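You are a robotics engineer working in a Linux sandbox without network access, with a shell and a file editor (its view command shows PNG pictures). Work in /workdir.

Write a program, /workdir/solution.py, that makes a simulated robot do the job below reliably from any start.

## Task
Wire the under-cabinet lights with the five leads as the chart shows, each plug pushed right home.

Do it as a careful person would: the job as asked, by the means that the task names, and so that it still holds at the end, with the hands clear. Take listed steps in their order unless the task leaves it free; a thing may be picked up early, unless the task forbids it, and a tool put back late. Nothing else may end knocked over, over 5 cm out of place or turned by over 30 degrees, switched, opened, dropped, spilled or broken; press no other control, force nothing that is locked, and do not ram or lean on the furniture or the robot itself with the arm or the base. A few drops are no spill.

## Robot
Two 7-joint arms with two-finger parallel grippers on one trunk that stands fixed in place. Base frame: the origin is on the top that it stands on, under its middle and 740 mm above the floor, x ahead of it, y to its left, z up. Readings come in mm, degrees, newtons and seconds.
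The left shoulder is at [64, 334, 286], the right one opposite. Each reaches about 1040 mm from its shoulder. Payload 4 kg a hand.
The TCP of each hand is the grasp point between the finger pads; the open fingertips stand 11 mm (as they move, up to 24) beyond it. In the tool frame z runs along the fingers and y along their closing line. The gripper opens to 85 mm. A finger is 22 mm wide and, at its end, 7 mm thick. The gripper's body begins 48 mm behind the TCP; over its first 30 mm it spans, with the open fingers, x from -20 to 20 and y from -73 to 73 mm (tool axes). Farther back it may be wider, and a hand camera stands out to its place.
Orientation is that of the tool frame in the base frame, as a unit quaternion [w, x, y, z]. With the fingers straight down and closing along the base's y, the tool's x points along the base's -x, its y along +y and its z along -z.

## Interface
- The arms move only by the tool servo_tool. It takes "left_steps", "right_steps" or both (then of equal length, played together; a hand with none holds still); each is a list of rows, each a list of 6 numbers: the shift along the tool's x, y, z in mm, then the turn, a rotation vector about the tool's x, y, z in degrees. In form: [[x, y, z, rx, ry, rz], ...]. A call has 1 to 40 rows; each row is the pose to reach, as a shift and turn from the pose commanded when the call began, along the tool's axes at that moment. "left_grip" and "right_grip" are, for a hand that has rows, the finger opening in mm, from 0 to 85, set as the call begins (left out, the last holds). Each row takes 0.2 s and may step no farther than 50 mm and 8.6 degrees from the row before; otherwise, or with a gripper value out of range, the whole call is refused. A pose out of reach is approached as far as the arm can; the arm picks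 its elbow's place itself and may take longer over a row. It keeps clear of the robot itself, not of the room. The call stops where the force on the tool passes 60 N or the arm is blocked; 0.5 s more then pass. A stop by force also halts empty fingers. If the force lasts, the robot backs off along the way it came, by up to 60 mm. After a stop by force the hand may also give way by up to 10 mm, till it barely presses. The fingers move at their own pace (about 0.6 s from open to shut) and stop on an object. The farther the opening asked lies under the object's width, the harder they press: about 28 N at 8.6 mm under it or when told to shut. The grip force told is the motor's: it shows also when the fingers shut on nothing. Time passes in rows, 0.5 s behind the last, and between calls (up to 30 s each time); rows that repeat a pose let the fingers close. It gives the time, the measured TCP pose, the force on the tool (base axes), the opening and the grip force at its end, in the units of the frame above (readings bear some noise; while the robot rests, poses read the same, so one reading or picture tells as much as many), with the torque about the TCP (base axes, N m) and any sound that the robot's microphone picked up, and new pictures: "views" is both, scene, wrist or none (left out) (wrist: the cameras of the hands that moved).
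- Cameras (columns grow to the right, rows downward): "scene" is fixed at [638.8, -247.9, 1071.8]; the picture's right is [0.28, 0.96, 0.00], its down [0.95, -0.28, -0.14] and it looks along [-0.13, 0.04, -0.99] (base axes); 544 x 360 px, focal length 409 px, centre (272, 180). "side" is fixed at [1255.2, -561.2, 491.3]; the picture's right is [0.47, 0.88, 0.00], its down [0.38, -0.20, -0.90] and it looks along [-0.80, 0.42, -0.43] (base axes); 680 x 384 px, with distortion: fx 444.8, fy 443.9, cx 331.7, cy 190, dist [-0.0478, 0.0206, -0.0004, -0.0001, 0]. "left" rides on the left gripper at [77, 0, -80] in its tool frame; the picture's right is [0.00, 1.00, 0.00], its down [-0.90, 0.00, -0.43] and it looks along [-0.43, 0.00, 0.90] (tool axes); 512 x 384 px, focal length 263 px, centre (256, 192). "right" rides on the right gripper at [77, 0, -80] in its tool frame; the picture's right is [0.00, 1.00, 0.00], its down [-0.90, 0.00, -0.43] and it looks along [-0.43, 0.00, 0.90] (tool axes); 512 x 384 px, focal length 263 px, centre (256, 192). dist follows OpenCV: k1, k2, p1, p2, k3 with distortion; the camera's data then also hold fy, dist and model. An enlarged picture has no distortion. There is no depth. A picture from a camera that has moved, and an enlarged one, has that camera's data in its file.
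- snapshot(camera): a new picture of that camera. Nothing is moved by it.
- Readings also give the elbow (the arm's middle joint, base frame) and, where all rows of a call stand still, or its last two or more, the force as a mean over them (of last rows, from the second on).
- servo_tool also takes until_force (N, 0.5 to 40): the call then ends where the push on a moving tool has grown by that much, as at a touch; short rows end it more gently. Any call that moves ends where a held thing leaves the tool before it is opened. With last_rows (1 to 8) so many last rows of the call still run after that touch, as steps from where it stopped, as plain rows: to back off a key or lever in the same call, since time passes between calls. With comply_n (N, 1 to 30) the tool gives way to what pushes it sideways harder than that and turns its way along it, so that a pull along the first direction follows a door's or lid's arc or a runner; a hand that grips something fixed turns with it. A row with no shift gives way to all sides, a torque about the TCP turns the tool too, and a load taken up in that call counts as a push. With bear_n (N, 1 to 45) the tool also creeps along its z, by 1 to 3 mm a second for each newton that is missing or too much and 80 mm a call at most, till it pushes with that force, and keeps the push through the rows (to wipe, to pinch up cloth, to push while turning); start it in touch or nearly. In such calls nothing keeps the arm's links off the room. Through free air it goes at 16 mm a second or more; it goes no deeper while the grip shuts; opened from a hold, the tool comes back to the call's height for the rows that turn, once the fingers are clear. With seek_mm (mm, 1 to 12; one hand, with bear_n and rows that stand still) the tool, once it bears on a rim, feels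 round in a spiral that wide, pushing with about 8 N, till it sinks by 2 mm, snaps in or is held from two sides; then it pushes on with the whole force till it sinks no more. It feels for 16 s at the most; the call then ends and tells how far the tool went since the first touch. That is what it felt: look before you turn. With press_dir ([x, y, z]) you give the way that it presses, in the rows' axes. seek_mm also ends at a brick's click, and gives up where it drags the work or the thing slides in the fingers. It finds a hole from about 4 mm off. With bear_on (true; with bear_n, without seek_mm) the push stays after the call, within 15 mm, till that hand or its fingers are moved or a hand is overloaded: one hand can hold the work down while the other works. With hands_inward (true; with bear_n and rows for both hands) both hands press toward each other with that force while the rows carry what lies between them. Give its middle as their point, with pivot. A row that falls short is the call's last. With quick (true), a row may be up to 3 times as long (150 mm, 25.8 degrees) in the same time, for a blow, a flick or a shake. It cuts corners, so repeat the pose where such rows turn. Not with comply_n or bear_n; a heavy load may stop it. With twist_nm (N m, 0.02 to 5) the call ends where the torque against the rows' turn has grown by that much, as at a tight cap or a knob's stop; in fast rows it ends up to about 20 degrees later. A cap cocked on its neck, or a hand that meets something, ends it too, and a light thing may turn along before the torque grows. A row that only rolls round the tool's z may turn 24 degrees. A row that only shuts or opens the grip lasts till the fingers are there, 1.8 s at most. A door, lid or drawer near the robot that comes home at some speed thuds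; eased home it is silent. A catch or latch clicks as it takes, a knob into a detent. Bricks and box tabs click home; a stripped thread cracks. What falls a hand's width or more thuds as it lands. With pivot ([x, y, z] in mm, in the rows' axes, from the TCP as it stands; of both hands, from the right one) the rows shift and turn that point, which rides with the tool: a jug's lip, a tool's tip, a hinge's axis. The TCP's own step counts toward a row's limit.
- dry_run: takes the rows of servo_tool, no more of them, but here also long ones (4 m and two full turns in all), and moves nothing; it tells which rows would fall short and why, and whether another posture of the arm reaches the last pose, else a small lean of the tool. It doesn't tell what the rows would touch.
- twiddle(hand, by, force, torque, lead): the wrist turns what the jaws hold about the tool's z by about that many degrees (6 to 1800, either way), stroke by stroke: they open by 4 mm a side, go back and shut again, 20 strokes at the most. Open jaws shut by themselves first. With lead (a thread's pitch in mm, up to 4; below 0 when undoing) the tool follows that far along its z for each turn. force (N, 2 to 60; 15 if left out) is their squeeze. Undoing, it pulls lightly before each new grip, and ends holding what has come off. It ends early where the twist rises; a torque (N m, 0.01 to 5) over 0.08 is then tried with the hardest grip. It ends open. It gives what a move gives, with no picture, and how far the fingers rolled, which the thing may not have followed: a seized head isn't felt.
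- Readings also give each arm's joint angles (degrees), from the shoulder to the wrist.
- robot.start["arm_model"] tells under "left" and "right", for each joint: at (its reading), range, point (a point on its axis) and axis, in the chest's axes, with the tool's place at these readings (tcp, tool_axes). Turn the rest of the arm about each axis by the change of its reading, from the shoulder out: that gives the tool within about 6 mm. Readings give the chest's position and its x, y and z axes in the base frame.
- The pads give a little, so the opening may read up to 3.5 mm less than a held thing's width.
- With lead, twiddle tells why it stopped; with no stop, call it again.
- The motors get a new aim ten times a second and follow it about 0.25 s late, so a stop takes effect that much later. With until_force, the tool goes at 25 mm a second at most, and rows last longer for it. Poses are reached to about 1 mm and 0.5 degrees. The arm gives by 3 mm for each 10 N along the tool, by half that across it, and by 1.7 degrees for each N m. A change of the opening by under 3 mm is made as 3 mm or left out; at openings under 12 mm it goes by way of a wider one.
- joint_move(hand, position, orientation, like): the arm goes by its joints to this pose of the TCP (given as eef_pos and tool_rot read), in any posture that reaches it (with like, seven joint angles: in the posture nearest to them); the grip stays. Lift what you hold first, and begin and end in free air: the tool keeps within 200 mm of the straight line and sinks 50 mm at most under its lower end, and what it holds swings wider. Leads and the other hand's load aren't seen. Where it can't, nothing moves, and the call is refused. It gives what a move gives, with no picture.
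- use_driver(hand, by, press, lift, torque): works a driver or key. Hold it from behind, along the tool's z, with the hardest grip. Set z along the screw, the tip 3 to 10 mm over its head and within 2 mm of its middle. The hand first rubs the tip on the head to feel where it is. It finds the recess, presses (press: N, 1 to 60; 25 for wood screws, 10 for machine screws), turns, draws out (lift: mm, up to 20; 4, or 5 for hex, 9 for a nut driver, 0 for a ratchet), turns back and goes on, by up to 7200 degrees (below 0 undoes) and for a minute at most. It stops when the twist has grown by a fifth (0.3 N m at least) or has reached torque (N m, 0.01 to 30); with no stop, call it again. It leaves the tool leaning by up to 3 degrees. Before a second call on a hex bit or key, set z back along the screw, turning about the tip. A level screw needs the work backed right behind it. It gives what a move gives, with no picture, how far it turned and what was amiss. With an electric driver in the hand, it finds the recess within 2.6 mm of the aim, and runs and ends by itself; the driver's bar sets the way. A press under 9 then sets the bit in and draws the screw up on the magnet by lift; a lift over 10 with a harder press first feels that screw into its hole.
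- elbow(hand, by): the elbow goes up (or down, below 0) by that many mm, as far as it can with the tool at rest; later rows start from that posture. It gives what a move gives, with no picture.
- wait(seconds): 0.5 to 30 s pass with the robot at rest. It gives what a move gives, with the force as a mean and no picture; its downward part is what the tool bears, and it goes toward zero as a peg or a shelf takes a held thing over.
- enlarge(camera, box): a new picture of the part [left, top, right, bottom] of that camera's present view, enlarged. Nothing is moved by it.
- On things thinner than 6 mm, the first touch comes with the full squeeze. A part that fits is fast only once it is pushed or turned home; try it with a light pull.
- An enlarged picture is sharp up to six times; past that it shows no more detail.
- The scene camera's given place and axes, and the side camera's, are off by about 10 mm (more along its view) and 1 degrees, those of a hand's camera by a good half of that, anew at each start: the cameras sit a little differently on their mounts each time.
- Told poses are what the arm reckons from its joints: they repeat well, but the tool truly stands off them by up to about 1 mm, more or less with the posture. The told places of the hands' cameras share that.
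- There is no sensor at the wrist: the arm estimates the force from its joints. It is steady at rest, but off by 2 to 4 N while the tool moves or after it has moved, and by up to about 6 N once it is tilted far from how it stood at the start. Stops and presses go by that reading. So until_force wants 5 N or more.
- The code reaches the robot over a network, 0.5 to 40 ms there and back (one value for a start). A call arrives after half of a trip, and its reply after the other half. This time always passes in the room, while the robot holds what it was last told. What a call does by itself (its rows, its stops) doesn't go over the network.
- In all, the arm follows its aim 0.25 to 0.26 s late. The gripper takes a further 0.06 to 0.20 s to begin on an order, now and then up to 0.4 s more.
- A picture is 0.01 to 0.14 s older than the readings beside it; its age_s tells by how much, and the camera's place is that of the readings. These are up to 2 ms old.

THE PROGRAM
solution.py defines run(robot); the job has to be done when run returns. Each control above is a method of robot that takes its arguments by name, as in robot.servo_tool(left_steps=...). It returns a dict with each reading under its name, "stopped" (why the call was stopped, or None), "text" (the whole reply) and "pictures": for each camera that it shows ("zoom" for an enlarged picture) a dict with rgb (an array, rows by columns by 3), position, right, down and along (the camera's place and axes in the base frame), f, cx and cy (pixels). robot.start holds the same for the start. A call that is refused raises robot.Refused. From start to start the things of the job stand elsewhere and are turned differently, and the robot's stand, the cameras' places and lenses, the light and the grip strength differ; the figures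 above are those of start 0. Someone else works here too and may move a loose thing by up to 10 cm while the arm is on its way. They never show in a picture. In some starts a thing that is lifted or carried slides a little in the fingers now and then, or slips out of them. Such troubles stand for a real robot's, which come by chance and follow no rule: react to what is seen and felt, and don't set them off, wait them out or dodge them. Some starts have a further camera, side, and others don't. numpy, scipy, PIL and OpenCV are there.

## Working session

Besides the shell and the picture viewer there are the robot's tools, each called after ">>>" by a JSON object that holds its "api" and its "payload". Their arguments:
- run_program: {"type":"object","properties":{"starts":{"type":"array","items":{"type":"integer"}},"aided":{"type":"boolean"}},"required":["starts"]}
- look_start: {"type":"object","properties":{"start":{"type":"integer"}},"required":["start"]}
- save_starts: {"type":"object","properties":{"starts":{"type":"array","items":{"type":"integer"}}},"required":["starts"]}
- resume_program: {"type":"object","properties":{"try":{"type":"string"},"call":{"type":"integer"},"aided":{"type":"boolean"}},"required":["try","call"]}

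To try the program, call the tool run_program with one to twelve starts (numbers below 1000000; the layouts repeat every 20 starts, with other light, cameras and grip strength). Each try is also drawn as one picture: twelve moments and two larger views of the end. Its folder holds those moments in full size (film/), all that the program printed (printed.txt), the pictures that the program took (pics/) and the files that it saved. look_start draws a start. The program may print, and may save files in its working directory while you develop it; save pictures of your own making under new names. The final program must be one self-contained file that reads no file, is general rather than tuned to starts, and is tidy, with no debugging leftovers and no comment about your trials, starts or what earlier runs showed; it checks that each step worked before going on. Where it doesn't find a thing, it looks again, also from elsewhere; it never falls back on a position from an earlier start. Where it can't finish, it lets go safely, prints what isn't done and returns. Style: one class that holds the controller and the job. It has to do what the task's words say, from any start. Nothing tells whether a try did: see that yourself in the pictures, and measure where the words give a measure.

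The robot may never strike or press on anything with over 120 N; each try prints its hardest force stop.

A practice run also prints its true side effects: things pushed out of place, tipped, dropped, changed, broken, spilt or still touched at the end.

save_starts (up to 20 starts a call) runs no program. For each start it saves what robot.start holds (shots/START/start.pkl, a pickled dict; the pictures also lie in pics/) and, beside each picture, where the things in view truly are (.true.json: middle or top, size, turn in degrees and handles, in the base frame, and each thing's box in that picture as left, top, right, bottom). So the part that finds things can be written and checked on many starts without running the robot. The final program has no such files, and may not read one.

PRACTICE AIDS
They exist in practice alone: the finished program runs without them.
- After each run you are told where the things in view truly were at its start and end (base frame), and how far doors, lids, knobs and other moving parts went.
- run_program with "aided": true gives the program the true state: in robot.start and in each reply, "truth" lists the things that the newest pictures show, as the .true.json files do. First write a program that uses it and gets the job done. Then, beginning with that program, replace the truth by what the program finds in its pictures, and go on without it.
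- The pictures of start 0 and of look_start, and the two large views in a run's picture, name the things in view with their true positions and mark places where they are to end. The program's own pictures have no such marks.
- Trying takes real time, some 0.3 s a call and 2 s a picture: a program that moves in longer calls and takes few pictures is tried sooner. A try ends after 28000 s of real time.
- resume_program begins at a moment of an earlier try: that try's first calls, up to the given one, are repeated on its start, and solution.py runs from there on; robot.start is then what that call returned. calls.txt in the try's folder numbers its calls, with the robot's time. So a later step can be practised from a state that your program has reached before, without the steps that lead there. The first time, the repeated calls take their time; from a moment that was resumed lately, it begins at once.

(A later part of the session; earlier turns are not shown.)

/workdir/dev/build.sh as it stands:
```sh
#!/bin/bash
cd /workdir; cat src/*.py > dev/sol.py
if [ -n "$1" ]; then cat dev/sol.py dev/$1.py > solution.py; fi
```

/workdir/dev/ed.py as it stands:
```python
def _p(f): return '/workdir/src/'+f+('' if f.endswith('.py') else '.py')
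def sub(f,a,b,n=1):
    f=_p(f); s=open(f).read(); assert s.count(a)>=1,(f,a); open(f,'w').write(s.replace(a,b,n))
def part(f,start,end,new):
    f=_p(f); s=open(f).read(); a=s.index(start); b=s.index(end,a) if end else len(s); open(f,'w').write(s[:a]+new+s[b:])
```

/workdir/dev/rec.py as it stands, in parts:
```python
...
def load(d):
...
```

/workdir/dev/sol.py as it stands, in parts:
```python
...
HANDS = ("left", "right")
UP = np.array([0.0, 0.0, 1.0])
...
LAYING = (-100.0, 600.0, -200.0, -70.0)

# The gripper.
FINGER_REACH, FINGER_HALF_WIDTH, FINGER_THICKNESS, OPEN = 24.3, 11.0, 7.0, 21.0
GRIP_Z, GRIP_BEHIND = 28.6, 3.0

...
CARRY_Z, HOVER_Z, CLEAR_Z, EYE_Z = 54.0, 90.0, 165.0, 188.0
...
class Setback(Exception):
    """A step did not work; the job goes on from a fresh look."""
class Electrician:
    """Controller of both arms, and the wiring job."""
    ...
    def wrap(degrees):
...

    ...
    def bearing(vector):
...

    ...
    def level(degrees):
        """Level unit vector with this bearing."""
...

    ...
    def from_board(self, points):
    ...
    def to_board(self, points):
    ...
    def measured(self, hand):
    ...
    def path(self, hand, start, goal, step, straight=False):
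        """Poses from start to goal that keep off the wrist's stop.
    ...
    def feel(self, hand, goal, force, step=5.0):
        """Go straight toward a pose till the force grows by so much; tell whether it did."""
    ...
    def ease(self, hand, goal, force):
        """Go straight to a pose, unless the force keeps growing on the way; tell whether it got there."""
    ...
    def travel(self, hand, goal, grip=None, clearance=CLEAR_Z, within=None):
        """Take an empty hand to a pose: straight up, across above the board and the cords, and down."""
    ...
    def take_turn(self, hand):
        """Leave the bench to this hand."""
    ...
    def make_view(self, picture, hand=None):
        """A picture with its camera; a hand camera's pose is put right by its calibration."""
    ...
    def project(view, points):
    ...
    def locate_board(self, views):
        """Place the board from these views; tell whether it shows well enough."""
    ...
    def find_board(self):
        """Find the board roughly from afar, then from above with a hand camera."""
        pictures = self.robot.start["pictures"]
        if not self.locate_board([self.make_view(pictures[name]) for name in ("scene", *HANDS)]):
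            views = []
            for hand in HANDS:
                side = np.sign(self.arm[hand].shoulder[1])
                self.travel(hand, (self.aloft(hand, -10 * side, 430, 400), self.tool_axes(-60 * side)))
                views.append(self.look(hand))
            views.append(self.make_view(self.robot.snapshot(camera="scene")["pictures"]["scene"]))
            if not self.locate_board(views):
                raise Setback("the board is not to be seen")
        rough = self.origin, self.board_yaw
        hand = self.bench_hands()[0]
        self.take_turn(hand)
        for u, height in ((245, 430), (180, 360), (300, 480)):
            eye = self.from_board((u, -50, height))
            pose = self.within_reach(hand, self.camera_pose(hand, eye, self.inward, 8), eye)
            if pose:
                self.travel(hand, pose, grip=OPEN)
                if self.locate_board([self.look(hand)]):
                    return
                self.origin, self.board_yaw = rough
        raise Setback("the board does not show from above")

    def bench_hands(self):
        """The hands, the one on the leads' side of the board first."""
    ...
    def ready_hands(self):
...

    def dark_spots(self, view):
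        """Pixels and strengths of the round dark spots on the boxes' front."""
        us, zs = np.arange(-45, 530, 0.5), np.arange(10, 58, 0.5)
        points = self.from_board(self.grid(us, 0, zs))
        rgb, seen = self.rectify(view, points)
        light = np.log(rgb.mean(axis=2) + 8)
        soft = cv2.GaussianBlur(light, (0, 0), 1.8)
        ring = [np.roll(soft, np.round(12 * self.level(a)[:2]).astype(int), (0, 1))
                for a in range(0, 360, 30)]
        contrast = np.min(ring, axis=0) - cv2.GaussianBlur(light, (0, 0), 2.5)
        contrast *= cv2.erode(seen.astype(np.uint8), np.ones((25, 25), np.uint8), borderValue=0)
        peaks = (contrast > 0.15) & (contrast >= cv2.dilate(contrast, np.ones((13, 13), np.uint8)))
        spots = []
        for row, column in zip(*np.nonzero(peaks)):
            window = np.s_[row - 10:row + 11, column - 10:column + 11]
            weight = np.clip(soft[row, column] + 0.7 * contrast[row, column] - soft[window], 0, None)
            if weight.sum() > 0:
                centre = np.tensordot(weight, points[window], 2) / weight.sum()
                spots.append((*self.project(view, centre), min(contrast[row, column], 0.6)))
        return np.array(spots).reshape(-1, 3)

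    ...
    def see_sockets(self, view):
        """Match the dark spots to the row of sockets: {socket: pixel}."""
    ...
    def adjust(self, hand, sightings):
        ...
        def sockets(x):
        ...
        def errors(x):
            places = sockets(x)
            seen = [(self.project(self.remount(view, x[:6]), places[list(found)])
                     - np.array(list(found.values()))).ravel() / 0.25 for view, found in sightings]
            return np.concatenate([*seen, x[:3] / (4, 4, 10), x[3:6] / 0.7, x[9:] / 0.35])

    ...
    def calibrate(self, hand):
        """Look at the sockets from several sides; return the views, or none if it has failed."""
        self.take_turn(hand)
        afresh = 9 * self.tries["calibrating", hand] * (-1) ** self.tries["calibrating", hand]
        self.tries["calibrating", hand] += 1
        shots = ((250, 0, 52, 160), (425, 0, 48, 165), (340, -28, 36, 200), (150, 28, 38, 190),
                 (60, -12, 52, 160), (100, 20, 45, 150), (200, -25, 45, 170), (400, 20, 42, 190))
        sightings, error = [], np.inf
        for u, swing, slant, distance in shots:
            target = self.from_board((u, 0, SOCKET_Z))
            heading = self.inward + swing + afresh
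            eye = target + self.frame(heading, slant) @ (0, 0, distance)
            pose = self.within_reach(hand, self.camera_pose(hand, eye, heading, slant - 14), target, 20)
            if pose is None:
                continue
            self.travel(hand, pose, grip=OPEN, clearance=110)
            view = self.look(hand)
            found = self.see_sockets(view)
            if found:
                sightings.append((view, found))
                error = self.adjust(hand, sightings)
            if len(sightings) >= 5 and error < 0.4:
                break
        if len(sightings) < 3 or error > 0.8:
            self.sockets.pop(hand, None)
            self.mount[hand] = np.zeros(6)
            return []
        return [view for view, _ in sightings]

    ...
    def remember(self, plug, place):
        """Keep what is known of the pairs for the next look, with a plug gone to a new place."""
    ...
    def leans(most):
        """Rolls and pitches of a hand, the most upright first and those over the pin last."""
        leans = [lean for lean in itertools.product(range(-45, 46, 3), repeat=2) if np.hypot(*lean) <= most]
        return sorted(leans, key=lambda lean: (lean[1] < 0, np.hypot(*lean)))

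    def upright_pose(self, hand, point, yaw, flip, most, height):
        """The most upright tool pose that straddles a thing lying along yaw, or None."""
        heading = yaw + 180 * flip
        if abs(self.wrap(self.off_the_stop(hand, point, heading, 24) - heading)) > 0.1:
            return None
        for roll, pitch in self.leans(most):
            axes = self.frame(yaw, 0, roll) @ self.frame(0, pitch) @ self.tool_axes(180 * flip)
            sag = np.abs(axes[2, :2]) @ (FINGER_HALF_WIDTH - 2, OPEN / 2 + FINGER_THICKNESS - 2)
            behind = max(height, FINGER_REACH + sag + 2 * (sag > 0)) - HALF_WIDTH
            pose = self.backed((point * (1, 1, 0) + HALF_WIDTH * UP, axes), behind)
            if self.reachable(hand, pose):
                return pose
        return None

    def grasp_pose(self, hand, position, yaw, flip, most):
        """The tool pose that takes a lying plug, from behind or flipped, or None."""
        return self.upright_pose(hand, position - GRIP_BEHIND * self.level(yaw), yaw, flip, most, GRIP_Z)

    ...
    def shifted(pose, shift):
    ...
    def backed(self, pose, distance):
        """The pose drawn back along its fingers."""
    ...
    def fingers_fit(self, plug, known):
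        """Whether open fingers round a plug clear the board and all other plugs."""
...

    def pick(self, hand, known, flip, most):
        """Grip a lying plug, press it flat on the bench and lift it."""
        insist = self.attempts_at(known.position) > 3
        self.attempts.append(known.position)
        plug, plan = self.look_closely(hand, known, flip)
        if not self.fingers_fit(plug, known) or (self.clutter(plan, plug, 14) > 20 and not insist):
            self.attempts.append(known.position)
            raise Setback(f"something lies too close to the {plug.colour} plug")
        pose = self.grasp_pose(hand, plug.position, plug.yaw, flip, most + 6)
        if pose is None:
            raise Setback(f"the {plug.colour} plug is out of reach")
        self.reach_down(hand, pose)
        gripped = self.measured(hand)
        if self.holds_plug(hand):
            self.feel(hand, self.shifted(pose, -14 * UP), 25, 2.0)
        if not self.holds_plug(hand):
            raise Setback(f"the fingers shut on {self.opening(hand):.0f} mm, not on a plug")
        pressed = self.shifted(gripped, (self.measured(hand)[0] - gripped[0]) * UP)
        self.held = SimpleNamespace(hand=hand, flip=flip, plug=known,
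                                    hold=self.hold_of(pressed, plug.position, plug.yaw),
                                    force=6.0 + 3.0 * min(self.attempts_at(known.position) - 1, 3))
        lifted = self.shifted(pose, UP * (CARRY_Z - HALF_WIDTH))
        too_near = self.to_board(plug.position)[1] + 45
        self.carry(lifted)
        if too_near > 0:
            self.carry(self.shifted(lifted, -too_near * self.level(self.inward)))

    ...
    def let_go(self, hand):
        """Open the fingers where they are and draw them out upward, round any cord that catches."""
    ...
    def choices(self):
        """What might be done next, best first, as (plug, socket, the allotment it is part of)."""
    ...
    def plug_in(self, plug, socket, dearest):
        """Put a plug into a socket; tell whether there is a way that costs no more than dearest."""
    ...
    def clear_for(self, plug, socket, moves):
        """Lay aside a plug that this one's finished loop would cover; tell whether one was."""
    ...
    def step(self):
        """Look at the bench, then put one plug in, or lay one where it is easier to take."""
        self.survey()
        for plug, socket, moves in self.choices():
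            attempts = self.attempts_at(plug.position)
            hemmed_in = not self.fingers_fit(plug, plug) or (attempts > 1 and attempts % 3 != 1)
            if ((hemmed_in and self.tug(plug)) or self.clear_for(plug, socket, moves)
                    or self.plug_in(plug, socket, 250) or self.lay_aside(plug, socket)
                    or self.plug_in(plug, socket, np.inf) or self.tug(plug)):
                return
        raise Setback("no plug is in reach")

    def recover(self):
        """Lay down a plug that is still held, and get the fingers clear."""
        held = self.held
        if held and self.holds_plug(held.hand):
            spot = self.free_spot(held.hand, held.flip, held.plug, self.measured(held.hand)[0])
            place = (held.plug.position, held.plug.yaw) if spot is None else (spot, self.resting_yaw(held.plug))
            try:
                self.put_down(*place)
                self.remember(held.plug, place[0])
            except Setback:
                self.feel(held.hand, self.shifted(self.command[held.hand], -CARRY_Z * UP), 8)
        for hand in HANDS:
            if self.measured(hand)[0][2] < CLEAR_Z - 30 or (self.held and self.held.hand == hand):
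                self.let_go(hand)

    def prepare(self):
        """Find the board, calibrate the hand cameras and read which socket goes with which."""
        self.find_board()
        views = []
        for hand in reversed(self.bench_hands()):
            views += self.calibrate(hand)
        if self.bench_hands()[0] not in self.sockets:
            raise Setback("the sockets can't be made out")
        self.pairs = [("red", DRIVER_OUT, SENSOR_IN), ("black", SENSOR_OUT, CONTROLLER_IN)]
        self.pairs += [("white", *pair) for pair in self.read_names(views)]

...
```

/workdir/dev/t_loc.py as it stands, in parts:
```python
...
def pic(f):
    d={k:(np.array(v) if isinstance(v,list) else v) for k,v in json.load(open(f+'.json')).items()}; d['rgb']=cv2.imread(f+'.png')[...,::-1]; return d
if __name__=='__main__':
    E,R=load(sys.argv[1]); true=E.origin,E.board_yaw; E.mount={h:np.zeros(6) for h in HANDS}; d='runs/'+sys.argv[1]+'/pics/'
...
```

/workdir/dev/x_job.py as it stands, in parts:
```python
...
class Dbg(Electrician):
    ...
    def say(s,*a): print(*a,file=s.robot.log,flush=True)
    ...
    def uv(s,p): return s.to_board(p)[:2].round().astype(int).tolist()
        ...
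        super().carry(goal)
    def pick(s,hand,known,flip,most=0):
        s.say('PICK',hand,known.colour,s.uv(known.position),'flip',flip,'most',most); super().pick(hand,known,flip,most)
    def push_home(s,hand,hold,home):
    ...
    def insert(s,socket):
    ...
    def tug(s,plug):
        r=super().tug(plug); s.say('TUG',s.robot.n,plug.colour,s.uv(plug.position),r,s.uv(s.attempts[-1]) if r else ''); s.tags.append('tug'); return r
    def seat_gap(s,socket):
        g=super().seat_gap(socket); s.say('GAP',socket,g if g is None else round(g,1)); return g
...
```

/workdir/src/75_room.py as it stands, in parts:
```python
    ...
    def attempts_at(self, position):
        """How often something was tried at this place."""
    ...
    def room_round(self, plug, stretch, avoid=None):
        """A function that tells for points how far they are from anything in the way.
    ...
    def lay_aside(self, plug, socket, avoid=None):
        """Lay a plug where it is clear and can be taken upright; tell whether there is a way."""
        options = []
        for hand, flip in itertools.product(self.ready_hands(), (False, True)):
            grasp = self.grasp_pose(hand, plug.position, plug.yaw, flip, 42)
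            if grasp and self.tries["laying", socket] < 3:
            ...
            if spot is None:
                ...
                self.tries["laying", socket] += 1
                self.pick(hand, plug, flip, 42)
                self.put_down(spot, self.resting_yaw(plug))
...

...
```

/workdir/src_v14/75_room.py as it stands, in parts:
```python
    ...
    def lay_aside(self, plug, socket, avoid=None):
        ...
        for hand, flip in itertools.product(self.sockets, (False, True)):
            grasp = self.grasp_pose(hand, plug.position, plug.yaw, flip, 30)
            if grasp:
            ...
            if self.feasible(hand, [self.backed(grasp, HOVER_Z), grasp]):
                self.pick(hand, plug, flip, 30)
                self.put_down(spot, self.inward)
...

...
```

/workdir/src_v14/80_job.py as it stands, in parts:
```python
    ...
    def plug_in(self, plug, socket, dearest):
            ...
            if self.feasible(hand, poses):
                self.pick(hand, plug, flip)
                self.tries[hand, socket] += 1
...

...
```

View /workdir/v/a.png

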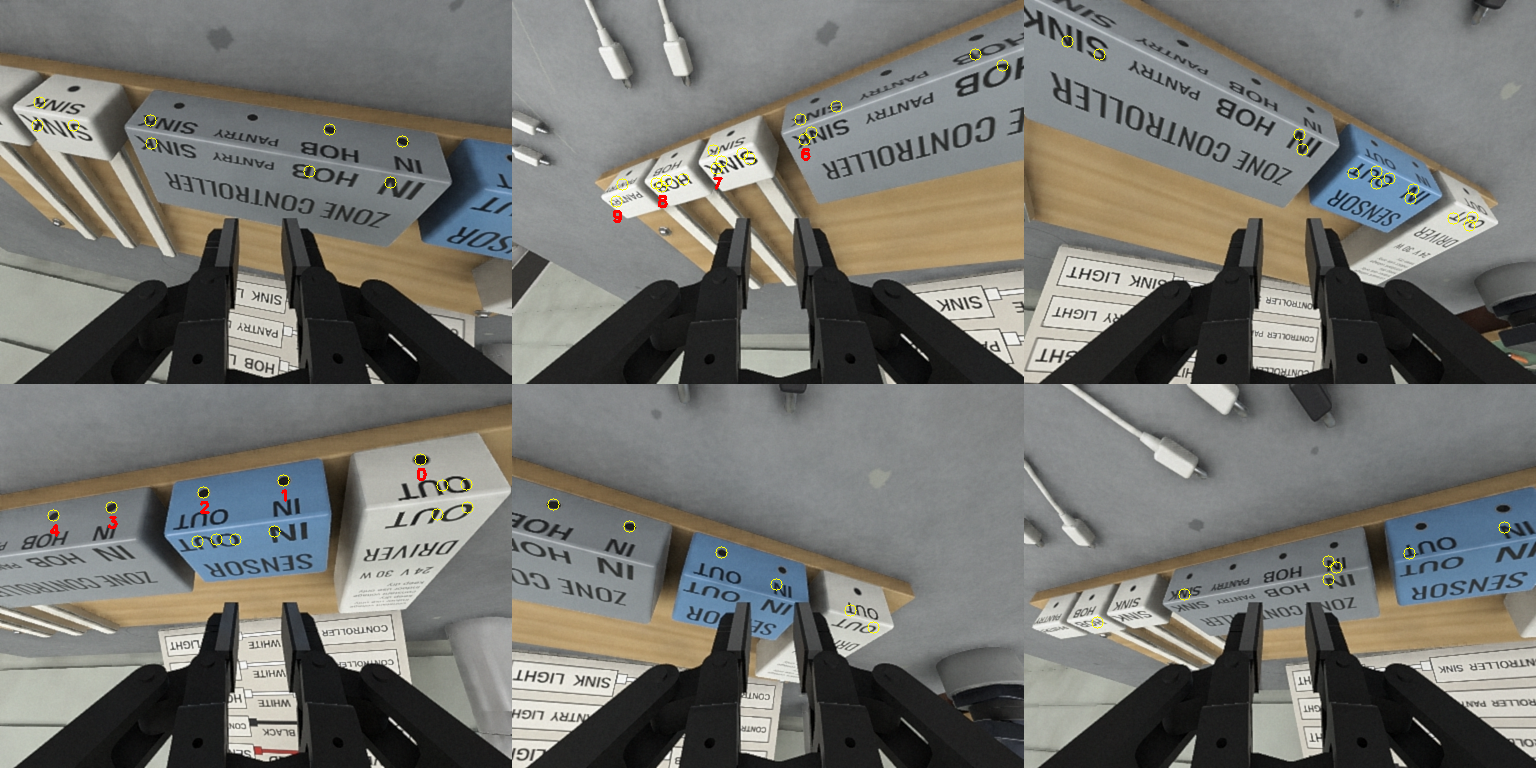

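```bash
cd /workdir && cat > dev/t_cal2.py <<'EOF'
from t_loc import *
from multiprocessing import Pool
import sol,inspect,textwrap
def one(a):
    run,lo,hi=a
    src=textwrap.dedent(inspect.getsource(Electrician.dark_spots)).replace('np.arange(10, 58, 0.5)',f'np.arange({lo}, {hi}, 0.5)'); g=dict(vars(sol)); exec(src,g)
    E,R=load(run); E.dark_spots=g['dark_spots'].__get__(E); O,Y,S,M=E.origin,E.board_yaw,E.sockets,dict(E.mount); rng=np.random.default_rng(1)
    rows=[]; near=E.bench_hands()[0]; F=sorted(glob.glob('runs/'+run+'/pics/*.png'))[5:16]
    for f in F:
        h=f[:-4].split('_')[-1]
        if h not in S: continue
        p=pic(f[:-4]); E.mount=dict(M); vt=E.make_view(p,h); truth=E.project(vt,S[h])
        for k in range(3):
            sd=(1 if h==near else .35); E.mount={x:np.zeros(6) for x in HANDS}; v=E.make_view(p,h)
            E.origin=O+np.r_[rng.normal(0,8*sd,2),0]; E.board_yaw=Y+rng.normal(0,.7*sd)
            found=E.see_sockets(v); bad=sum(np.linalg.norm(x-truth[j])>3 for j,x in found.items())
            rows.append((h==near,'none' if not found else 'ok' if bad==0 else 'one' if bad==1 else 'wrong'))
    return rows
if __name__=='__main__':
    runs=[d[5:] for p in('runs/017*','runs/018*','runs/020*','runs/021*','runs/022_start20*') for d in sorted(glob.glob(p))]
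    for lo,hi in eval(sys.argv[1]):
        c=collections.Counter(sum(Pool(2).map(one,[(r,lo,hi) for r in runs]),[])); print(lo,hi,sorted(c.items()))
EOF
time python3 dev/t_cal2.py "[(10,58),(-2,66),(-14,76)]"
cat > dev/t_loc2.py <<'EOF'
from t_loc import *
from multiprocessing import Pool
def one(run):
    E,R=load(run); O,Y=E.origin,E.board_yaw; E.mount={h:np.zeros(6) for h in HANDS}; f=sorted(glob.glob('runs/'+run+'/pics/*.png'))
    f=[x for x in f if '/000_' not in x][0]; E.locate_board([E.make_view(pic(f[:-4]))]); m=E.from_board((245,0,0)); E.origin,yy,E.board_yaw=O,E.board_yaw,Y
    return (*(E.to_board(m)-(245,0,0))[:2],E.wrap(yy-Y))
if __name__=='__main__':
    runs=[d[5:] for p in('runs/017*','runs/018*','runs/020*','runs/021*','runs/022*') for d in sorted(glob.glob(p))]
    r=np.array(Pool(2).map(one,runs)); print(r.mean(0).round(1),r.std(0).round(1),r.min(0).round(1),r.max(0).round(1))
EOF
python3 dev/t_loc2.py
```

```text
10 58 [((False, 'none'), 5), ((False, 'ok'), 443), ((False, 'one'), 6), ((False, 'wrong'), 5), ((True, 'none'), 25), ((True, 'ok'), 422), ((True, 'wrong'), 3)]
-2 66 [((False, 'ok'), 453), ((False, 'one'), 6), ((True, 'none'), 5), ((True, 'ok'), 444), ((True, 'wrong'), 1)]
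-14 76 [((False, 'ok'), 453), ((False, 'one'), 6), ((True, 'ok'), 449), ((True, 'wrong'), 1)]
[1.7 1.4 0.5] [5.7 7.2 0.4] [-12.9 -16.8  -0.6] [13.4 11.9  1.5]
real	1m21.930s
user	2m10.316s
sys	0m19.739s
```

```bash
cd /workdir && PYTHONPATH=dev python3 - <<'EOF'
from ed import *
sub('40_board','np.arange(10, 58, 0.5)','np.arange(-14, 76, 0.5)')
sub('40_board','''        sightings, error = [], np.inf
''','''        sightings, error, board = [], np.inf, (self.origin, self.board_yaw)
''')
sub('40_board','''        if len(sightings) < 3 or error > 0.8:
            self.sockets.pop(hand, None)
            self.mount[hand] = np.zeros(6)
            return []
''','''        failed = len(sightings) < 3 or error > 0.8 or np.abs(self.mount[hand] / MOUNT_ERROR).max() > 5
        if failed or hand != self.bench_hands()[0]:
            self.origin, self.board_yaw = board
        if failed:
            self.sockets.pop(hand, None)
            self.mount[hand] = np.zeros(6)
            return []
''')
sub('40_board','x[:3] / (4, 4, 10), x[3:6] / 0.7, x[9:] / 0.35','x[:6] / MOUNT_ERROR, x[9:] / 0.35')
sub('00_head','''# The gripper.
''','''# The gripper, and how far its camera may be off its told place and axes.
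MOUNT_ERROR = np.array([4.0, 4.0, 10.0, 0.7, 0.7, 0.7])
''')
part('80_job','''        views = []
        for hand in reversed''','''        self.pairs = [("red"''','''        near, far = self.bench_hands()
        views = self.calibrate(near)
        if not views:
            raise Setback("the sockets can't be made out")
        views += self.calibrate(far) or self.calibrate(far)
''')
# leans
sub('70_hands','''        """Rolls and pitches of a hand, the most upright first and those over the pin last."""
        leans = [lean for lean in itertools.product(range(-45, 46, 3), repeat=2) if np.hypot(*lean) <= most]
''','''        """Rolls and pitches of a hand, the most upright first and those over the pin last.

        Fingers that are rolled far would squeeze a plug out from between them.
        """
        leans = [(roll, pitch) for roll, pitch in itertools.product(range(-54, 55, 3), repeat=2)
                 if np.hypot(roll, pitch) <= most and abs(roll) <= max(12, most / 2)]
''')
sub('70_hands','FINGER_REACH + sag + 2 * (sag > 0))','FINGER_REACH + sag + 0.7 * (sag > 0))')
sub('70_hands','def grasp_pose(self, hand, position, yaw, flip, most):','def grasp_pose(self, hand, position, yaw, flip, most=MOST_LEAN):')
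sub('70_hands','def pick(self, hand, known, flip, most):','def pick(self, hand, known, flip):')
sub('70_hands','flip, most + 6)','flip, MOST_LEAN + 6)')
sub('00_head','GRIP_Z, GRIP_BEHIND = 28.6, 3.0','GRIP_Z, GRIP_BEHIND, MOST_LEAN = 28.6, 3.0, 30')
sub('75_room','plug.yaw, flip, 42)','plug.yaw, flip)')
sub('75_room','self.pick(hand, plug, flip, 42)','self.pick(hand, plug, flip)')
sub('80_job','plug.yaw, flip, 30)','plug.yaw, flip)')
sub('80_job','self.pick(hand, plug, flip, 30)','self.pick(hand, plug, flip)')
s=open('src/75_room.py').read()
open('src/75_room.py','w').write(s+'''    def sweep(self, plug):
        """Draw a plug that lies far off nearer, with shut fingers; tell whether there is a way."""
        hand = min(self.ready_hands(), key=lambda hand: np.linalg.norm(plug.position - self.arm[hand].shoulder))
        arm, room = self.arm[hand], self.room_round(plug, plug.position[None])
        outward = self.bearing(plug.position - arm.shoulder)
        place = plug.position - 60 * self.level(outward)
        near = np.linalg.norm((plug.position - arm.shoulder)[:2]) < 0.9 * (arm.upper + arm.fore)
        if near or not LAYING[2] - 50 < self.to_board(place)[1] < -20 or self.tries["sweeping"] >= 6:
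            return False
        for beyond, swing in itertools.product(range(26, 100, 4), (30, -30)):
            point = plug.position - 7 * self.level(plug.yaw) + beyond * self.level(outward)
            start = room(point)[0] > 15 and self.upright_pose(hand, point, outward + swing, False, 54, 0)
            if not start:
                continue
            self.tries["sweeping"] += 1
            self.take_turn(hand)
            self.travel(hand, self.backed(start, HOVER_Z - GRIP_Z), grip=0)
            self.feel(hand, self.backed(start, -8), 6)
            start = self.shifted(self.measured(hand), 2 * UP)
            for drawn in (0, beyond + 45, beyond + 33):
                self.ease(hand, self.shifted(start, -drawn * self.level(outward)), 8)
            self.let_go(hand)
            self.remember(plug, place)
            return True
        return False

''')
part('80_job','''        for plug, socket, moves in self.choices():''','''    def recover(''','''        for plug, socket, moves in self.choices():
            attempts = self.attempts_at(plug.position)
            hemmed_in = not self.fingers_fit(plug, plug) or (attempts > 1 and attempts % 3 != 1)
            if ((hemmed_in and (self.tug(plug) or self.sweep(plug))) or self.clear_for(plug, socket, moves)
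                    or self.plug_in(plug, socket, 250) or self.lay_aside(plug, socket)
                    or self.plug_in(plug, socket, np.inf) or self.tug(plug)):
                return
        loose = [plug for plug in self.plugs if plug.socket is None]
        loose.sort(key=lambda plug: min(np.linalg.norm(plug.position - arm.shoulder) for arm in self.arm.values()))
        if not any(self.sweep(plug) for plug in loose):
            raise Setback("no plug is in reach")

''')
s=open('dev/x_job.py').read()
s=s.replace("def pick(s,hand,known,flip,most=0):","def pick(s,hand,known,flip):").replace(",'most',most); super().pick(hand,known,flip,most)","); super().pick(hand,known,flip)")
s=s.replace("    def seat_gap(s,socket):","    def sweep(s,plug):\n        r=super().sweep(plug); s.say('TUG sweep',s.robot.n,plug.colour,s.uv(plug.position),r); s.tags+=['sweep']*r; return r\n    def seat_gap(s,socket):")
open('dev/x_job.py','w').write(s)
EOF
dev/build.sh; python3 - <<'EOF'
import sys; sys.path.insert(0,'dev')
from rec import *
E,R=load('022_start212'); print(E.arm['right'])
import glob
M=[]
for d in sorted(glob.glob('runs/01[78]*')+glob.glob('runs/02[012]*')):
    D=pickle.load(open(d+'/d.pkl','rb')); M+=[D['mount'][h] for h in HANDS]
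print(np.abs(np.array(M)/MOUNT_ERROR).max(0).round(1),np.array(M).std(0).round(1))
EOF
python3 dev/mkres.py 022_start212 411
```

```text
namespace(shoulder=array([  60.1, -329.9,  285.7]), upper=np.float64(420.8557472578936), fore=np.float64(314.4121657951549), tool=np.float64(309.50006462034867), swing_sign=np.float64(1.0), roll_sign=np.float64(1.0))
[2.1 2.1 1.9 1.3 1.2 1.2] [3.7 4.  7.  0.4 0.4 0.3]
resume at 402 [59, 83, 105, 129, 166, 204, 249, 271, 315, 363, 402, 419, 456, 496, 513, 530, 547, 564, 578, 592, 606, 620, 634, 648]
```

>>> {"api": "resume_program", "payload": {"try": "022_start212", "call": 402, "aided": true}}

```text
start 212: the program ran to its end; ended at 829 s after 204 calls; force stops 0; side effects: none; picture: runs/024_start212/film.png
truly, at the start (base frame, mm): red lead middle [264.0, -368.0, 3.0]; red plug middle [243.0, -279.0, 7.0], turned -3.0 degrees; red plug middle [295.0, -282.0, 7.0], turned -3.0 degrees; black lead middle [459.0, -291.0, 3.0]; black plug middle [407.0, -216.0, 7.0], turned 18.0 degrees; black plug middle [456.0, -200.0, 7.0], turned 18.0 degrees; white lead middle [574.0, -296.0, 3.0]; white plug middle [503.0, -220.0, 7.0], turned 29.0 degrees; white plug middle [548.0, -195.0, 7.0], turned 29.0 degrees; white lead middle [669.0, -273.0, 3.0]; white plug middle [681.0, -169.0, 7.0], turned -21.0 degrees; white plug middle [729.0, -188.0, 7.0], turned -21.0 degrees; white lead middle [947.0, -260.0, 3.0]; white plug middle [871.0, -189.0, 7.0], turned 32.0 degrees; white plug middle [916.0, -161.0, 7.0], turned 32.0 degrees; wiring chart middle [421.0, 307.0, 133.0], turned 8.0 degrees
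truly, at the end (base frame, mm): red lead middle [332.0, -208.0, 17.0]; red plug middle [300.0, -122.0, 33.0], turned 0.0 degrees; red plug middle [365.0, -122.0, 33.0], turned 0.0 degrees; black lead middle [438.0, -208.0, 18.0]; black plug middle [409.0, -122.0, 33.0], turned 0.0 degrees; black plug middle [466.0, -122.0, 33.0], turned 0.0 degrees; white lead middle [615.0, -206.0, 20.0]; white plug middle [506.0, -122.0, 33.0], turned 0.0 degrees; white plug middle [725.0, -123.0, 32.0], turned -1.0 degrees; white lead middle [632.0, -221.0, 15.0]; white plug middle [596.0, -123.0, 33.0], turned 0.0 degrees; white plug middle [665.0, -122.0, 33.0], turned 0.0 degrees; white lead middle [667.0, -202.0, 23.0]; white plug middle [551.0, -122.0, 33.0], turned 1.0 degrees; white plug middle [785.0, -122.0, 33.0], turned 0.0 degrees; wiring chart middle [421.0, 307.0, 133.0], turned 8.0 degrees
All five leads are in, and each plug is home.
TRUE [(0, 1), (2, 3), (4, 8), (6, 7), (5, 9)] seated 10 t 829 cpu 8 {'put': 1}
```

```bash
cd /workdir && grep -vE "^   #" runs/024_start212/log.txt | cut -c1-130 | head -40; python3 dev/t_lean.py '024*'
```

```text
SURVEY 413 looks 1 pairs ok True margin 9999 min score 0.51 err 2
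PICK right white [570, -79] flip False
HOVER 416 right white [571, -79] 31 score 0.79 err [ 0.1  0.  -0.5] 0 tilt 90 clutter 0 0
HAND 421 grip true-model [-0.1  0.7 -0.6] dyaw -1 tilt 90 w 14.1
PUT [492, -72]
SURVEY 435 looks 1 pairs ok True margin 9999 min score 0.53 err 2
PICK right white [490, -71] flip False
HOVER 438 right white [491, -73] 30 score 0.92 err [ 0.3  0.9 -0.5] 0 tilt 90 clutter 0 0
HAND 443 grip true-model [0.4 0.7 0.1] dyaw 0 tilt 90 w 13.2
INSERT 5
HAND 449 pre true-model [-0.8  0.5 -0.1] dyaw 0 tilt 90 w 13.2
PUSH True calls 12 depth/side/up [ 9.9 -0.6 -0.2] ang 0.2
SEAT 466 right white [251, -13] 0 score 0.89 err [-1.5  0.3 -0.1] 0 tilt 91 clutter 0 0
GAP 5 1.4
SURVEY 474 looks 1 pairs ok True margin 9999 min score 0.6 err 2
PICK right white [487, -70] flip True
HOVER 477 right white [488, -72] -64 score 0.80 err [-0.9 -0.3 -0.5] 0 tilt 90 clutter 0 0
HAND 482 grip true-model [1.3 0.3 0.5] dyaw 0 tilt 90 w 12.8
INSERT 9
HAND 488 pre true-model [1.2 0.1 0.3] dyaw 0 tilt 90 w 12.8
PUSH True calls 12 depth/side/up [ 8.4 -0.   0. ] ang 0.5
SEAT 506 right white [485, -14] 0 score 0.77 err [-1.3  0.7  0. ] 0 tilt 90 clutter 0 0
GAP 9 1.6
SURVEY 514 looks 1 pairs ok True margin 9999 min score 0.79 err 2
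PICK right red [-5, -173] flip False
HOVER 517 right red [-4, -173] -2 score 0.96 err [ 0.   0.5 -0.5] 0 tilt 90 clutter 0 0
HAND 522 grip true-model [0.1 0.3 0. ] dyaw 0 tilt 90 w 12.8
INSERT 1
HAND 528 pre true-model [-0.2 -0.5  0.1] dyaw 0 tilt 92 w 12.8
PUSH True calls 10 depth/side/up [10.2 -0.5 -0.6] ang 0.2
SEAT 543 right red [65, -12] 0 score 0.94 err [-0.8  0.4  0.1] 0 tilt 92 clutter 0 0
GAP 1 0.5
SURVEY 551 looks 1 pairs ok True margin 9999 min score 0.8 err 1
PICK left red [-63, -148] flip False
HOVER 555 left red [-62, -149] 78 score 0.97 err [ 0.3  0.6 -0.5] 0 tilt 90 clutter 0 0
HAND 560 grip true-model [-0.5 -0.7  0.5] dyaw 0 tilt 90 w 12.8
INSERT 0
HAND 566 pre true-model [-0.4 -0.  -0.2] dyaw 1 tilt 90 w 13.2
PUSH True calls 11 depth/side/up [10.7  0.  -0.1] ang 0.3
SEAT 583 right red [0, -12] 0 score 0.97 err [-0.3  0.5  0.2] 0 tilt 90 clutter 0 0
024_start212 419 roll -17 pitch -6 z 29.1 dz 2.2 [-1.0, 1.9, 2.6] 14.1 ['HAND 421 grip true-model [-0.1  0.7 -0.6] dyaw -1 tilt 90 w 14.1']
024_start212 441 roll -6 pitch 0 z 29.5 dz 0.2 [0.5, 0.5, 1.7] 13.2 ['HAND 443 grip true-model [0.4 0.7 0.1] dyaw 0 tilt 90 w 13.2']
024_start212 480 roll 0 pitch 6 z 28.1 dz 0.5 [-0.1, 0.6, 0.5] 12.8 ['HAND 482 grip true-model [1.3 0.3 0.5] dyaw 0 tilt 90 w 12.8']
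024_start212 520 roll 6 pitch -0 z 28.5 dz 0.2 [0.3, 1.0, 1.9] 12.8 ['HAND 522 grip true-model [0.1 0.3 0. ] dyaw 0 tilt 90 w 12.8']
```

```bash
cd /workdir && PYTHONPATH=dev python3 - <<'EOF'
from ed import *
sub('70_hands','abs(roll) <= max(12, most / 2)','abs(roll) <= max(12, most / 2 - 3)')
EOF
python3 dev/mkres.py 022_start212 570
```

```text
resume at 564 [59, 83, 105, 129, 166, 204, 249, 271, 315, 363, 402, 419, 456, 496, 513, 530, 547, 564, 578, 592, 606, 620, 634, 648]
```

>>> {"api": "resume_program", "payload": {"try": "022_start212", "call": 564, "aided": true}}

```text
start 212: the program ran to its end; ended at 1176 s after 295 calls; force stops 0; side effects: none; picture: runs/025_start212/film.png
truly, at the start (base frame, mm): red lead middle [264.0, -368.0, 3.0]; red plug middle [243.0, -279.0, 7.0], turned -3.0 degrees; red plug middle [295.0, -282.0, 7.0], turned -3.0 degrees; black lead middle [459.0, -291.0, 3.0]; black plug middle [407.0, -216.0, 7.0], turned 18.0 degrees; black plug middle [456.0, -200.0, 7.0], turned 18.0 degrees; white lead middle [574.0, -296.0, 3.0]; white plug middle [503.0, -220.0, 7.0], turned 29.0 degrees; white plug middle [548.0, -195.0, 7.0], turned 29.0 degrees; white lead middle [669.0, -273.0, 3.0]; white plug middle [681.0, -169.0, 7.0], turned -21.0 degrees; white plug middle [729.0, -188.0, 7.0], turned -21.0 degrees; white lead middle [947.0, -260.0, 3.0]; white plug middle [871.0, -189.0, 7.0], turned 32.0 degrees; white plug middle [916.0, -161.0, 7.0], turned 32.0 degrees; wiring chart middle [421.0, 307.0, 133.0], turned 8.0 degrees
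truly, at the end (base frame, mm): red lead middle [332.0, -208.0, 17.0]; red plug middle [300.0, -122.0, 33.0], turned 0.0 degrees; red plug middle [365.0, -123.0, 32.0], turned 0.0 degrees; black lead middle [438.0, -208.0, 18.0]; black plug middle [409.0, -122.0, 33.0], turned 0.0 degrees; black plug middle [466.0, -122.0, 33.0], turned 0.0 degrees; white lead middle [615.0, -206.0, 20.0]; white plug middle [506.0, -122.0, 33.0], turned 0.0 degrees; white plug middle [725.0, -123.0, 32.0], turned -1.0 degrees; white lead middle [632.0, -221.0, 15.0]; white plug middle [596.0, -123.0, 32.0], turned 0.0 degrees; white plug middle [665.0, -122.0, 33.0], turned 0.0 degrees; white lead middle [664.0, -177.0, 29.0]; white plug middle [785.0, -122.0, 33.0], turned 0.0 degrees; white plug middle [551.0, -122.0, 34.0], turned 0.0 degrees; wiring chart middle [421.0, 307.0, 133.0], turned 8.0 degrees
Setback: something lies too close to the white plug.
All five leads are in, and each plug is home.
TRUE [(0, 1), (2, 3), (4, 8), (6, 7), (5, 9)] seated 10 t 1176 cpu 18 {'tug': 7, 'sweep': 3, 'put': 3}
```

```bash
cd /workdir && ls src dev && cat dev/build.sh && wc -l src/*.py && tail -60 runs/025_start212/log.txt | cut -c1-200
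```

```text
dev:
anom.py
ba0.py
ba0_1.pkl
ba0_10000.0.pkl
base.py
build.sh
ed.py
lay.py
mkres.py
mkset.py
mos0.py
r_g.py
r_j.py
rec.py
rect0.py
rect1.py
rect2.py
seq.py
sheet.py
sol.py
t45.py
t_blk.py
t_board.py
t_cal.py
t_cal2.py
t_cand.py
t_clut.py
t_cords.py
t_hov.py
t_lean.py
t_loc.py
t_loc2.py
t_neg.py
t_plan.py
t_plugs.py
t_prof.py
t_set.py
t_sur.py
t_x.py
x_cal.py
x_fault.py
x_final.py
x_job.py
x_push.py

src:
00_head.py
10_geom.py
20_arm.py
30_cam.py
40_board.py
50_plugs.py
55_cords.py
60_survey.py
70_hands.py
75_room.py
80_job.py
#!/bin/bash
cd /workdir; cat src/*.py > dev/sol.py
if [ -n "$1" ]; then cat dev/sol.py dev/$1.py > solution.py; fi
   86 src/00_head.py
   40 src/10_geom.py
  246 src/20_arm.py
   82 src/30_cam.py
  211 src/40_board.py
  167 src/50_plugs.py
  154 src/55_cords.py
   54 src/60_survey.py
  306 src/70_hands.py
  142 src/75_room.py
  206 src/80_job.py
 1694 total
   # 811 servo right 14 {'until_force': 8} [751.1, -183.9, 28.0] [-0.8, -0.6, 1.7] 21.2 [] J [19, 74, 31, 32, -31, 79, -56]
   # 812 servo right 4 {'right_grip': 0.0} [751.3, -183.7, 28.9] [-0.8, -0.6, 1.5] 12.8 [] J [19, 73, 31, 32, -31, 79, -56]
   # 813 servo right 8 {'until_force': 25} [752.2, -183.6, 28.9] [-8.0, -2.9, 19.9] 12.8 [] J [19, 74, 31, 31, -31, 79, -56]
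HAND 814 grip true-model [-0.5  0.9  0.5] dyaw 0 tilt 88 w 12.8
   # 815 servo right 5 {'until_force': np.float64(6.0)} [750.2, -183.9, 61.2] [-0.1, 0.8, -0.3] 12.8 [] J [20, 71, 34, 32, -32, 82, -56]
INSERT 5
   # 816 servo right 19 {'until_force': np.float64(6.0)} [550.6, -149.3, 76.5] [0.0, 0.2, 0.2] 12.8 [] J [45, 49, 42, 89, -36, 57, -81]
   # 817 servo right 3 {'until_force': np.float64(6.0)} [551.0, -149.3, 55.4] [0.1, 0.9, 1.0] 12.8 [] J [43, 50, 41, 90, -38, 54, -80]
   # 818 servo right 2 {} [551.2, -149.2, 55.8] [0.1, 1.0, 1.0] 12.8 [] J [43, 50, 41, 90, -38, 54, -80]
   # 819 servo right 4 {'until_force': 7} [550.7, -138.9, 55.1] [-0.1, 0.7, -0.4] 12.8 [] J [44, 51, 41, 89, -38, 55, -81]
HAND 820 pre true-model [-0.1 -0.3  0.3] dyaw 0 tilt 88 w 12.8
   # 821 servo right 2 {} [550.4, -135.5, 54.9] [0.1, 0.4, -0.3] 12.8 [] J [44, 51, 41, 89, -38, 55, -81]
   # 822 servo right 2 {} [550.6, -133.4, 55.2] [0.1, -0.8, 0.5] 12.8 [] J [45, 51, 41, 89, -38, 55, -82]
   # 823 servo right 2 {} [550.7, -132.2, 54.9] [0.0, -4.0, 0.5] 12.8 [] J [45, 51, 41, 89, -38, 54, -82]
   # 824 servo right 2 {} [550.7, -130.6, 55.5] [0.0, -5.2, 0.0] 12.8 [] J [45, 51, 41, 89, -38, 55, -82]
   # 825 servo right 2 {} [551.0, -129.8, 55.6] [-0.7, -7.5, 0.6] 12.8 [] J [45, 51, 41, 88, -38, 55, -83]
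   # 826 servo right 2 {} [551.2, -128.0, 55.7] [-2.0, -9.8, 1.4] 12.8 [] J [45, 51, 41, 88, -38, 56, -83]
   # 827 servo right 2 {} [550.9, -125.4, 55.4] [-1.4, -9.7, 0.7] 12.8 ['heard: snap'] J [45, 51, 41, 88, -38, 55, -83]
   # 828 servo right 2 {} [550.9, -125.3, 55.4] [-2.4, -13.5, 1.9] 12.8 [] J [46, 51, 41, 88, -38, 55, -83]
   # 829 servo right 2 {} [550.9, -125.2, 55.6] [-1.5, -17.6, 2.5] 12.8 [] J [46, 51, 41, 88, -38, 55, -84]
   # 830 servo right 2 {} [550.9, -125.2, 55.6] [-1.9, -21.1, 2.8] 12.8 [] J [46, 51, 41, 88, -38, 56, -84]
   # 831 servo right 3 {} [550.9, -125.4, 55.4] [0.9, -0.4, -2.6] 12.8 [] J [45, 51, 40, 88, -38, 55, -83]
PUSH True calls 11 depth/side/up [ 9.7 -0.2  0.1] ang 0.3
   # 832 servo right 4 {'right_grip': 21.0} [550.9, -125.1, 56.3] [-0.3, 1.0, -0.3] 20.8 [] J [45, 51, 40, 88, -38, 55, -83]
   # 833 servo right 4 {'until_force': 7} [551.1, -125.1, 90.2] [0.2, 0.9, -0.6] 20.8 [] J [46, 48, 42, 87, -36, 59, -85]
   # 834 servo right 8 {'until_force': 7} [550.8, -126.0, 166.0] [-0.4, 0.0, -1.4] 20.8 [] J [48, 43, 46, 82, -32, 69, -88]
   # 835 servo right 11 {'right_grip': 21.0} [299.9, -61.8, 108.2] [-0.6, 0.7, 0.6] 20.8 [] J [82, 29, 47, 121, -32, 43, -105]
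SEAT 836 right red [0, -12] 0 score 0.96 err [-0.5  0.3  0.2] 0 tilt 90 clutter 0 0
GAP 0 0.0
   # 837 servo right 7 {'right_grip': 21.0} [365.2, -62.3, 109.0] [0.5, 0.7, -0.5] 20.8 [] J [73, 34, 46, 112, -33, 48, -98]
SEAT 838 right red [65, -12] 0 score 0.94 err [0.3 0.5 1.1] 0 tilt 92 clutter 0 0
GAP 1 0.3
   # 839 servo right 7 {'right_grip': 21.0} [408.6, -61.9, 108.9] [0.7, 0.7, 0.2] 20.8 [] J [67, 37, 45, 106, -34, 51, -96]
SEAT 840 right black [109, -12] 0 score 0.94 err [-0.4  0.4  0.1] 0 tilt 90 clutter 0 0
GAP 2 0.2
   # 841 servo right 7 {'right_grip': 21.0} [465.6, -62.1, 108.5] [-0.7, 0.9, 0.5] 20.8 [] J [60, 42, 44, 96, -34, 56, -94]
SEAT 842 right black [166, -12] 0 score 0.94 err [-0.4  0.3 -0. ] 0 tilt 90 clutter 0 0
GAP 3 0.2
   # 843 servo right 7 {'right_grip': 21.0} [506.4, -62.1, 108.8] [-0.7, 0.9, 0.7] 20.8 [] J [56, 46, 44, 88, -35, 60, -93]
SEAT 844 right white [206, -13] 1 score 0.90 err [-0.9  0.6 -0.2] 1 tilt 90 clutter 0 0
GAP 4 0.8
   # 845 servo right 7 {'right_grip': 21.0} [551.2, -62.4, 109.0] [-0.7, 0.4, 0.1] 20.8 [] J [51, 50, 44, 79, -36, 65, -93]
SEAT 846 right white [251, -13] 1 score 0.90 err [-1.1  0.8 -1.1] 1 tilt 88 clutter 0 0
GAP 5 1.0
   # 847 servo right 7 {'right_grip': 21.0} [596.5, -62.3, 108.0] [-0.3, 0.3, 0.1] 20.8 [] J [46, 54, 42, 69, -36, 70, -94]
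SEAT 848 right white [296, -14] 0 score 0.93 err [-0.5  0.3  0.9] 0 tilt 92 clutter 0 0
GAP 6 1.5
   # 849 servo right 7 {'right_grip': 21.0} [665.1, -62.1, 109.2] [-0.9, 0.1, 0.5] 20.8 [] J [38, 62, 41, 48, -36, 79, -97]
SEAT 850 right white [365, -13] 0 score 0.89 err [-1.4  0.3 -0.1] 0 tilt 90 clutter 0 0
GAP 7 1.5
   # 851 servo right 7 {'right_grip': 21.0} [722.4, -62.6, 109.7] [0.3, 0.6, -0.9] 20.8 [] J [30, 69, 42, 29, -40, 87, -102]
SEAT 852 right white [424, -14] -1 score 0.92 err [-0.4  0.8  0.9] 0 tilt 93 clutter 0 0
GAP 8 1.6
   # 853 servo right 7 {'right_grip': 21.0} [772.4, -65.6, 111.1] [-0.4, -0.7, -0.1] 20.8 [] J [28, 70, 41, 27, -39, 79, -101]
SEAT 854 right white [485, -13] -1 score 0.78 err [-1.   0.7  0. ] -1 tilt 90 clutter 0 0
GAP 9 1.3
   # 855 servo right 4 {'right_grip': 21.0} [772.3, -65.8, 111.0] [-0.4, -0.7, 0.0] 20.8 [] J [28, 70, 41, 27, -39, 79, -101]
   # 856 servo right 2 {'until_force': 7} [772.3, -65.8, 110.9] [-0.4, -0.7, 0.0] 20.8 [] J [28, 70, 41, 27, -39, 79, -101]
   # 857 servo right 6 {'until_force': 7} [772.2, -65.8, 166.0] [-0.8, -0.3, -0.7] 20.8 [] J [25, 69, 40, 16, -38, 88, -105]
   # 858 servo right 27 {} [329.2, -652.4, 307.3] [0.6, 0.5, 0.0] 20.8 [] J [-1, 30, 79, 89, -30, 86, -8]
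```

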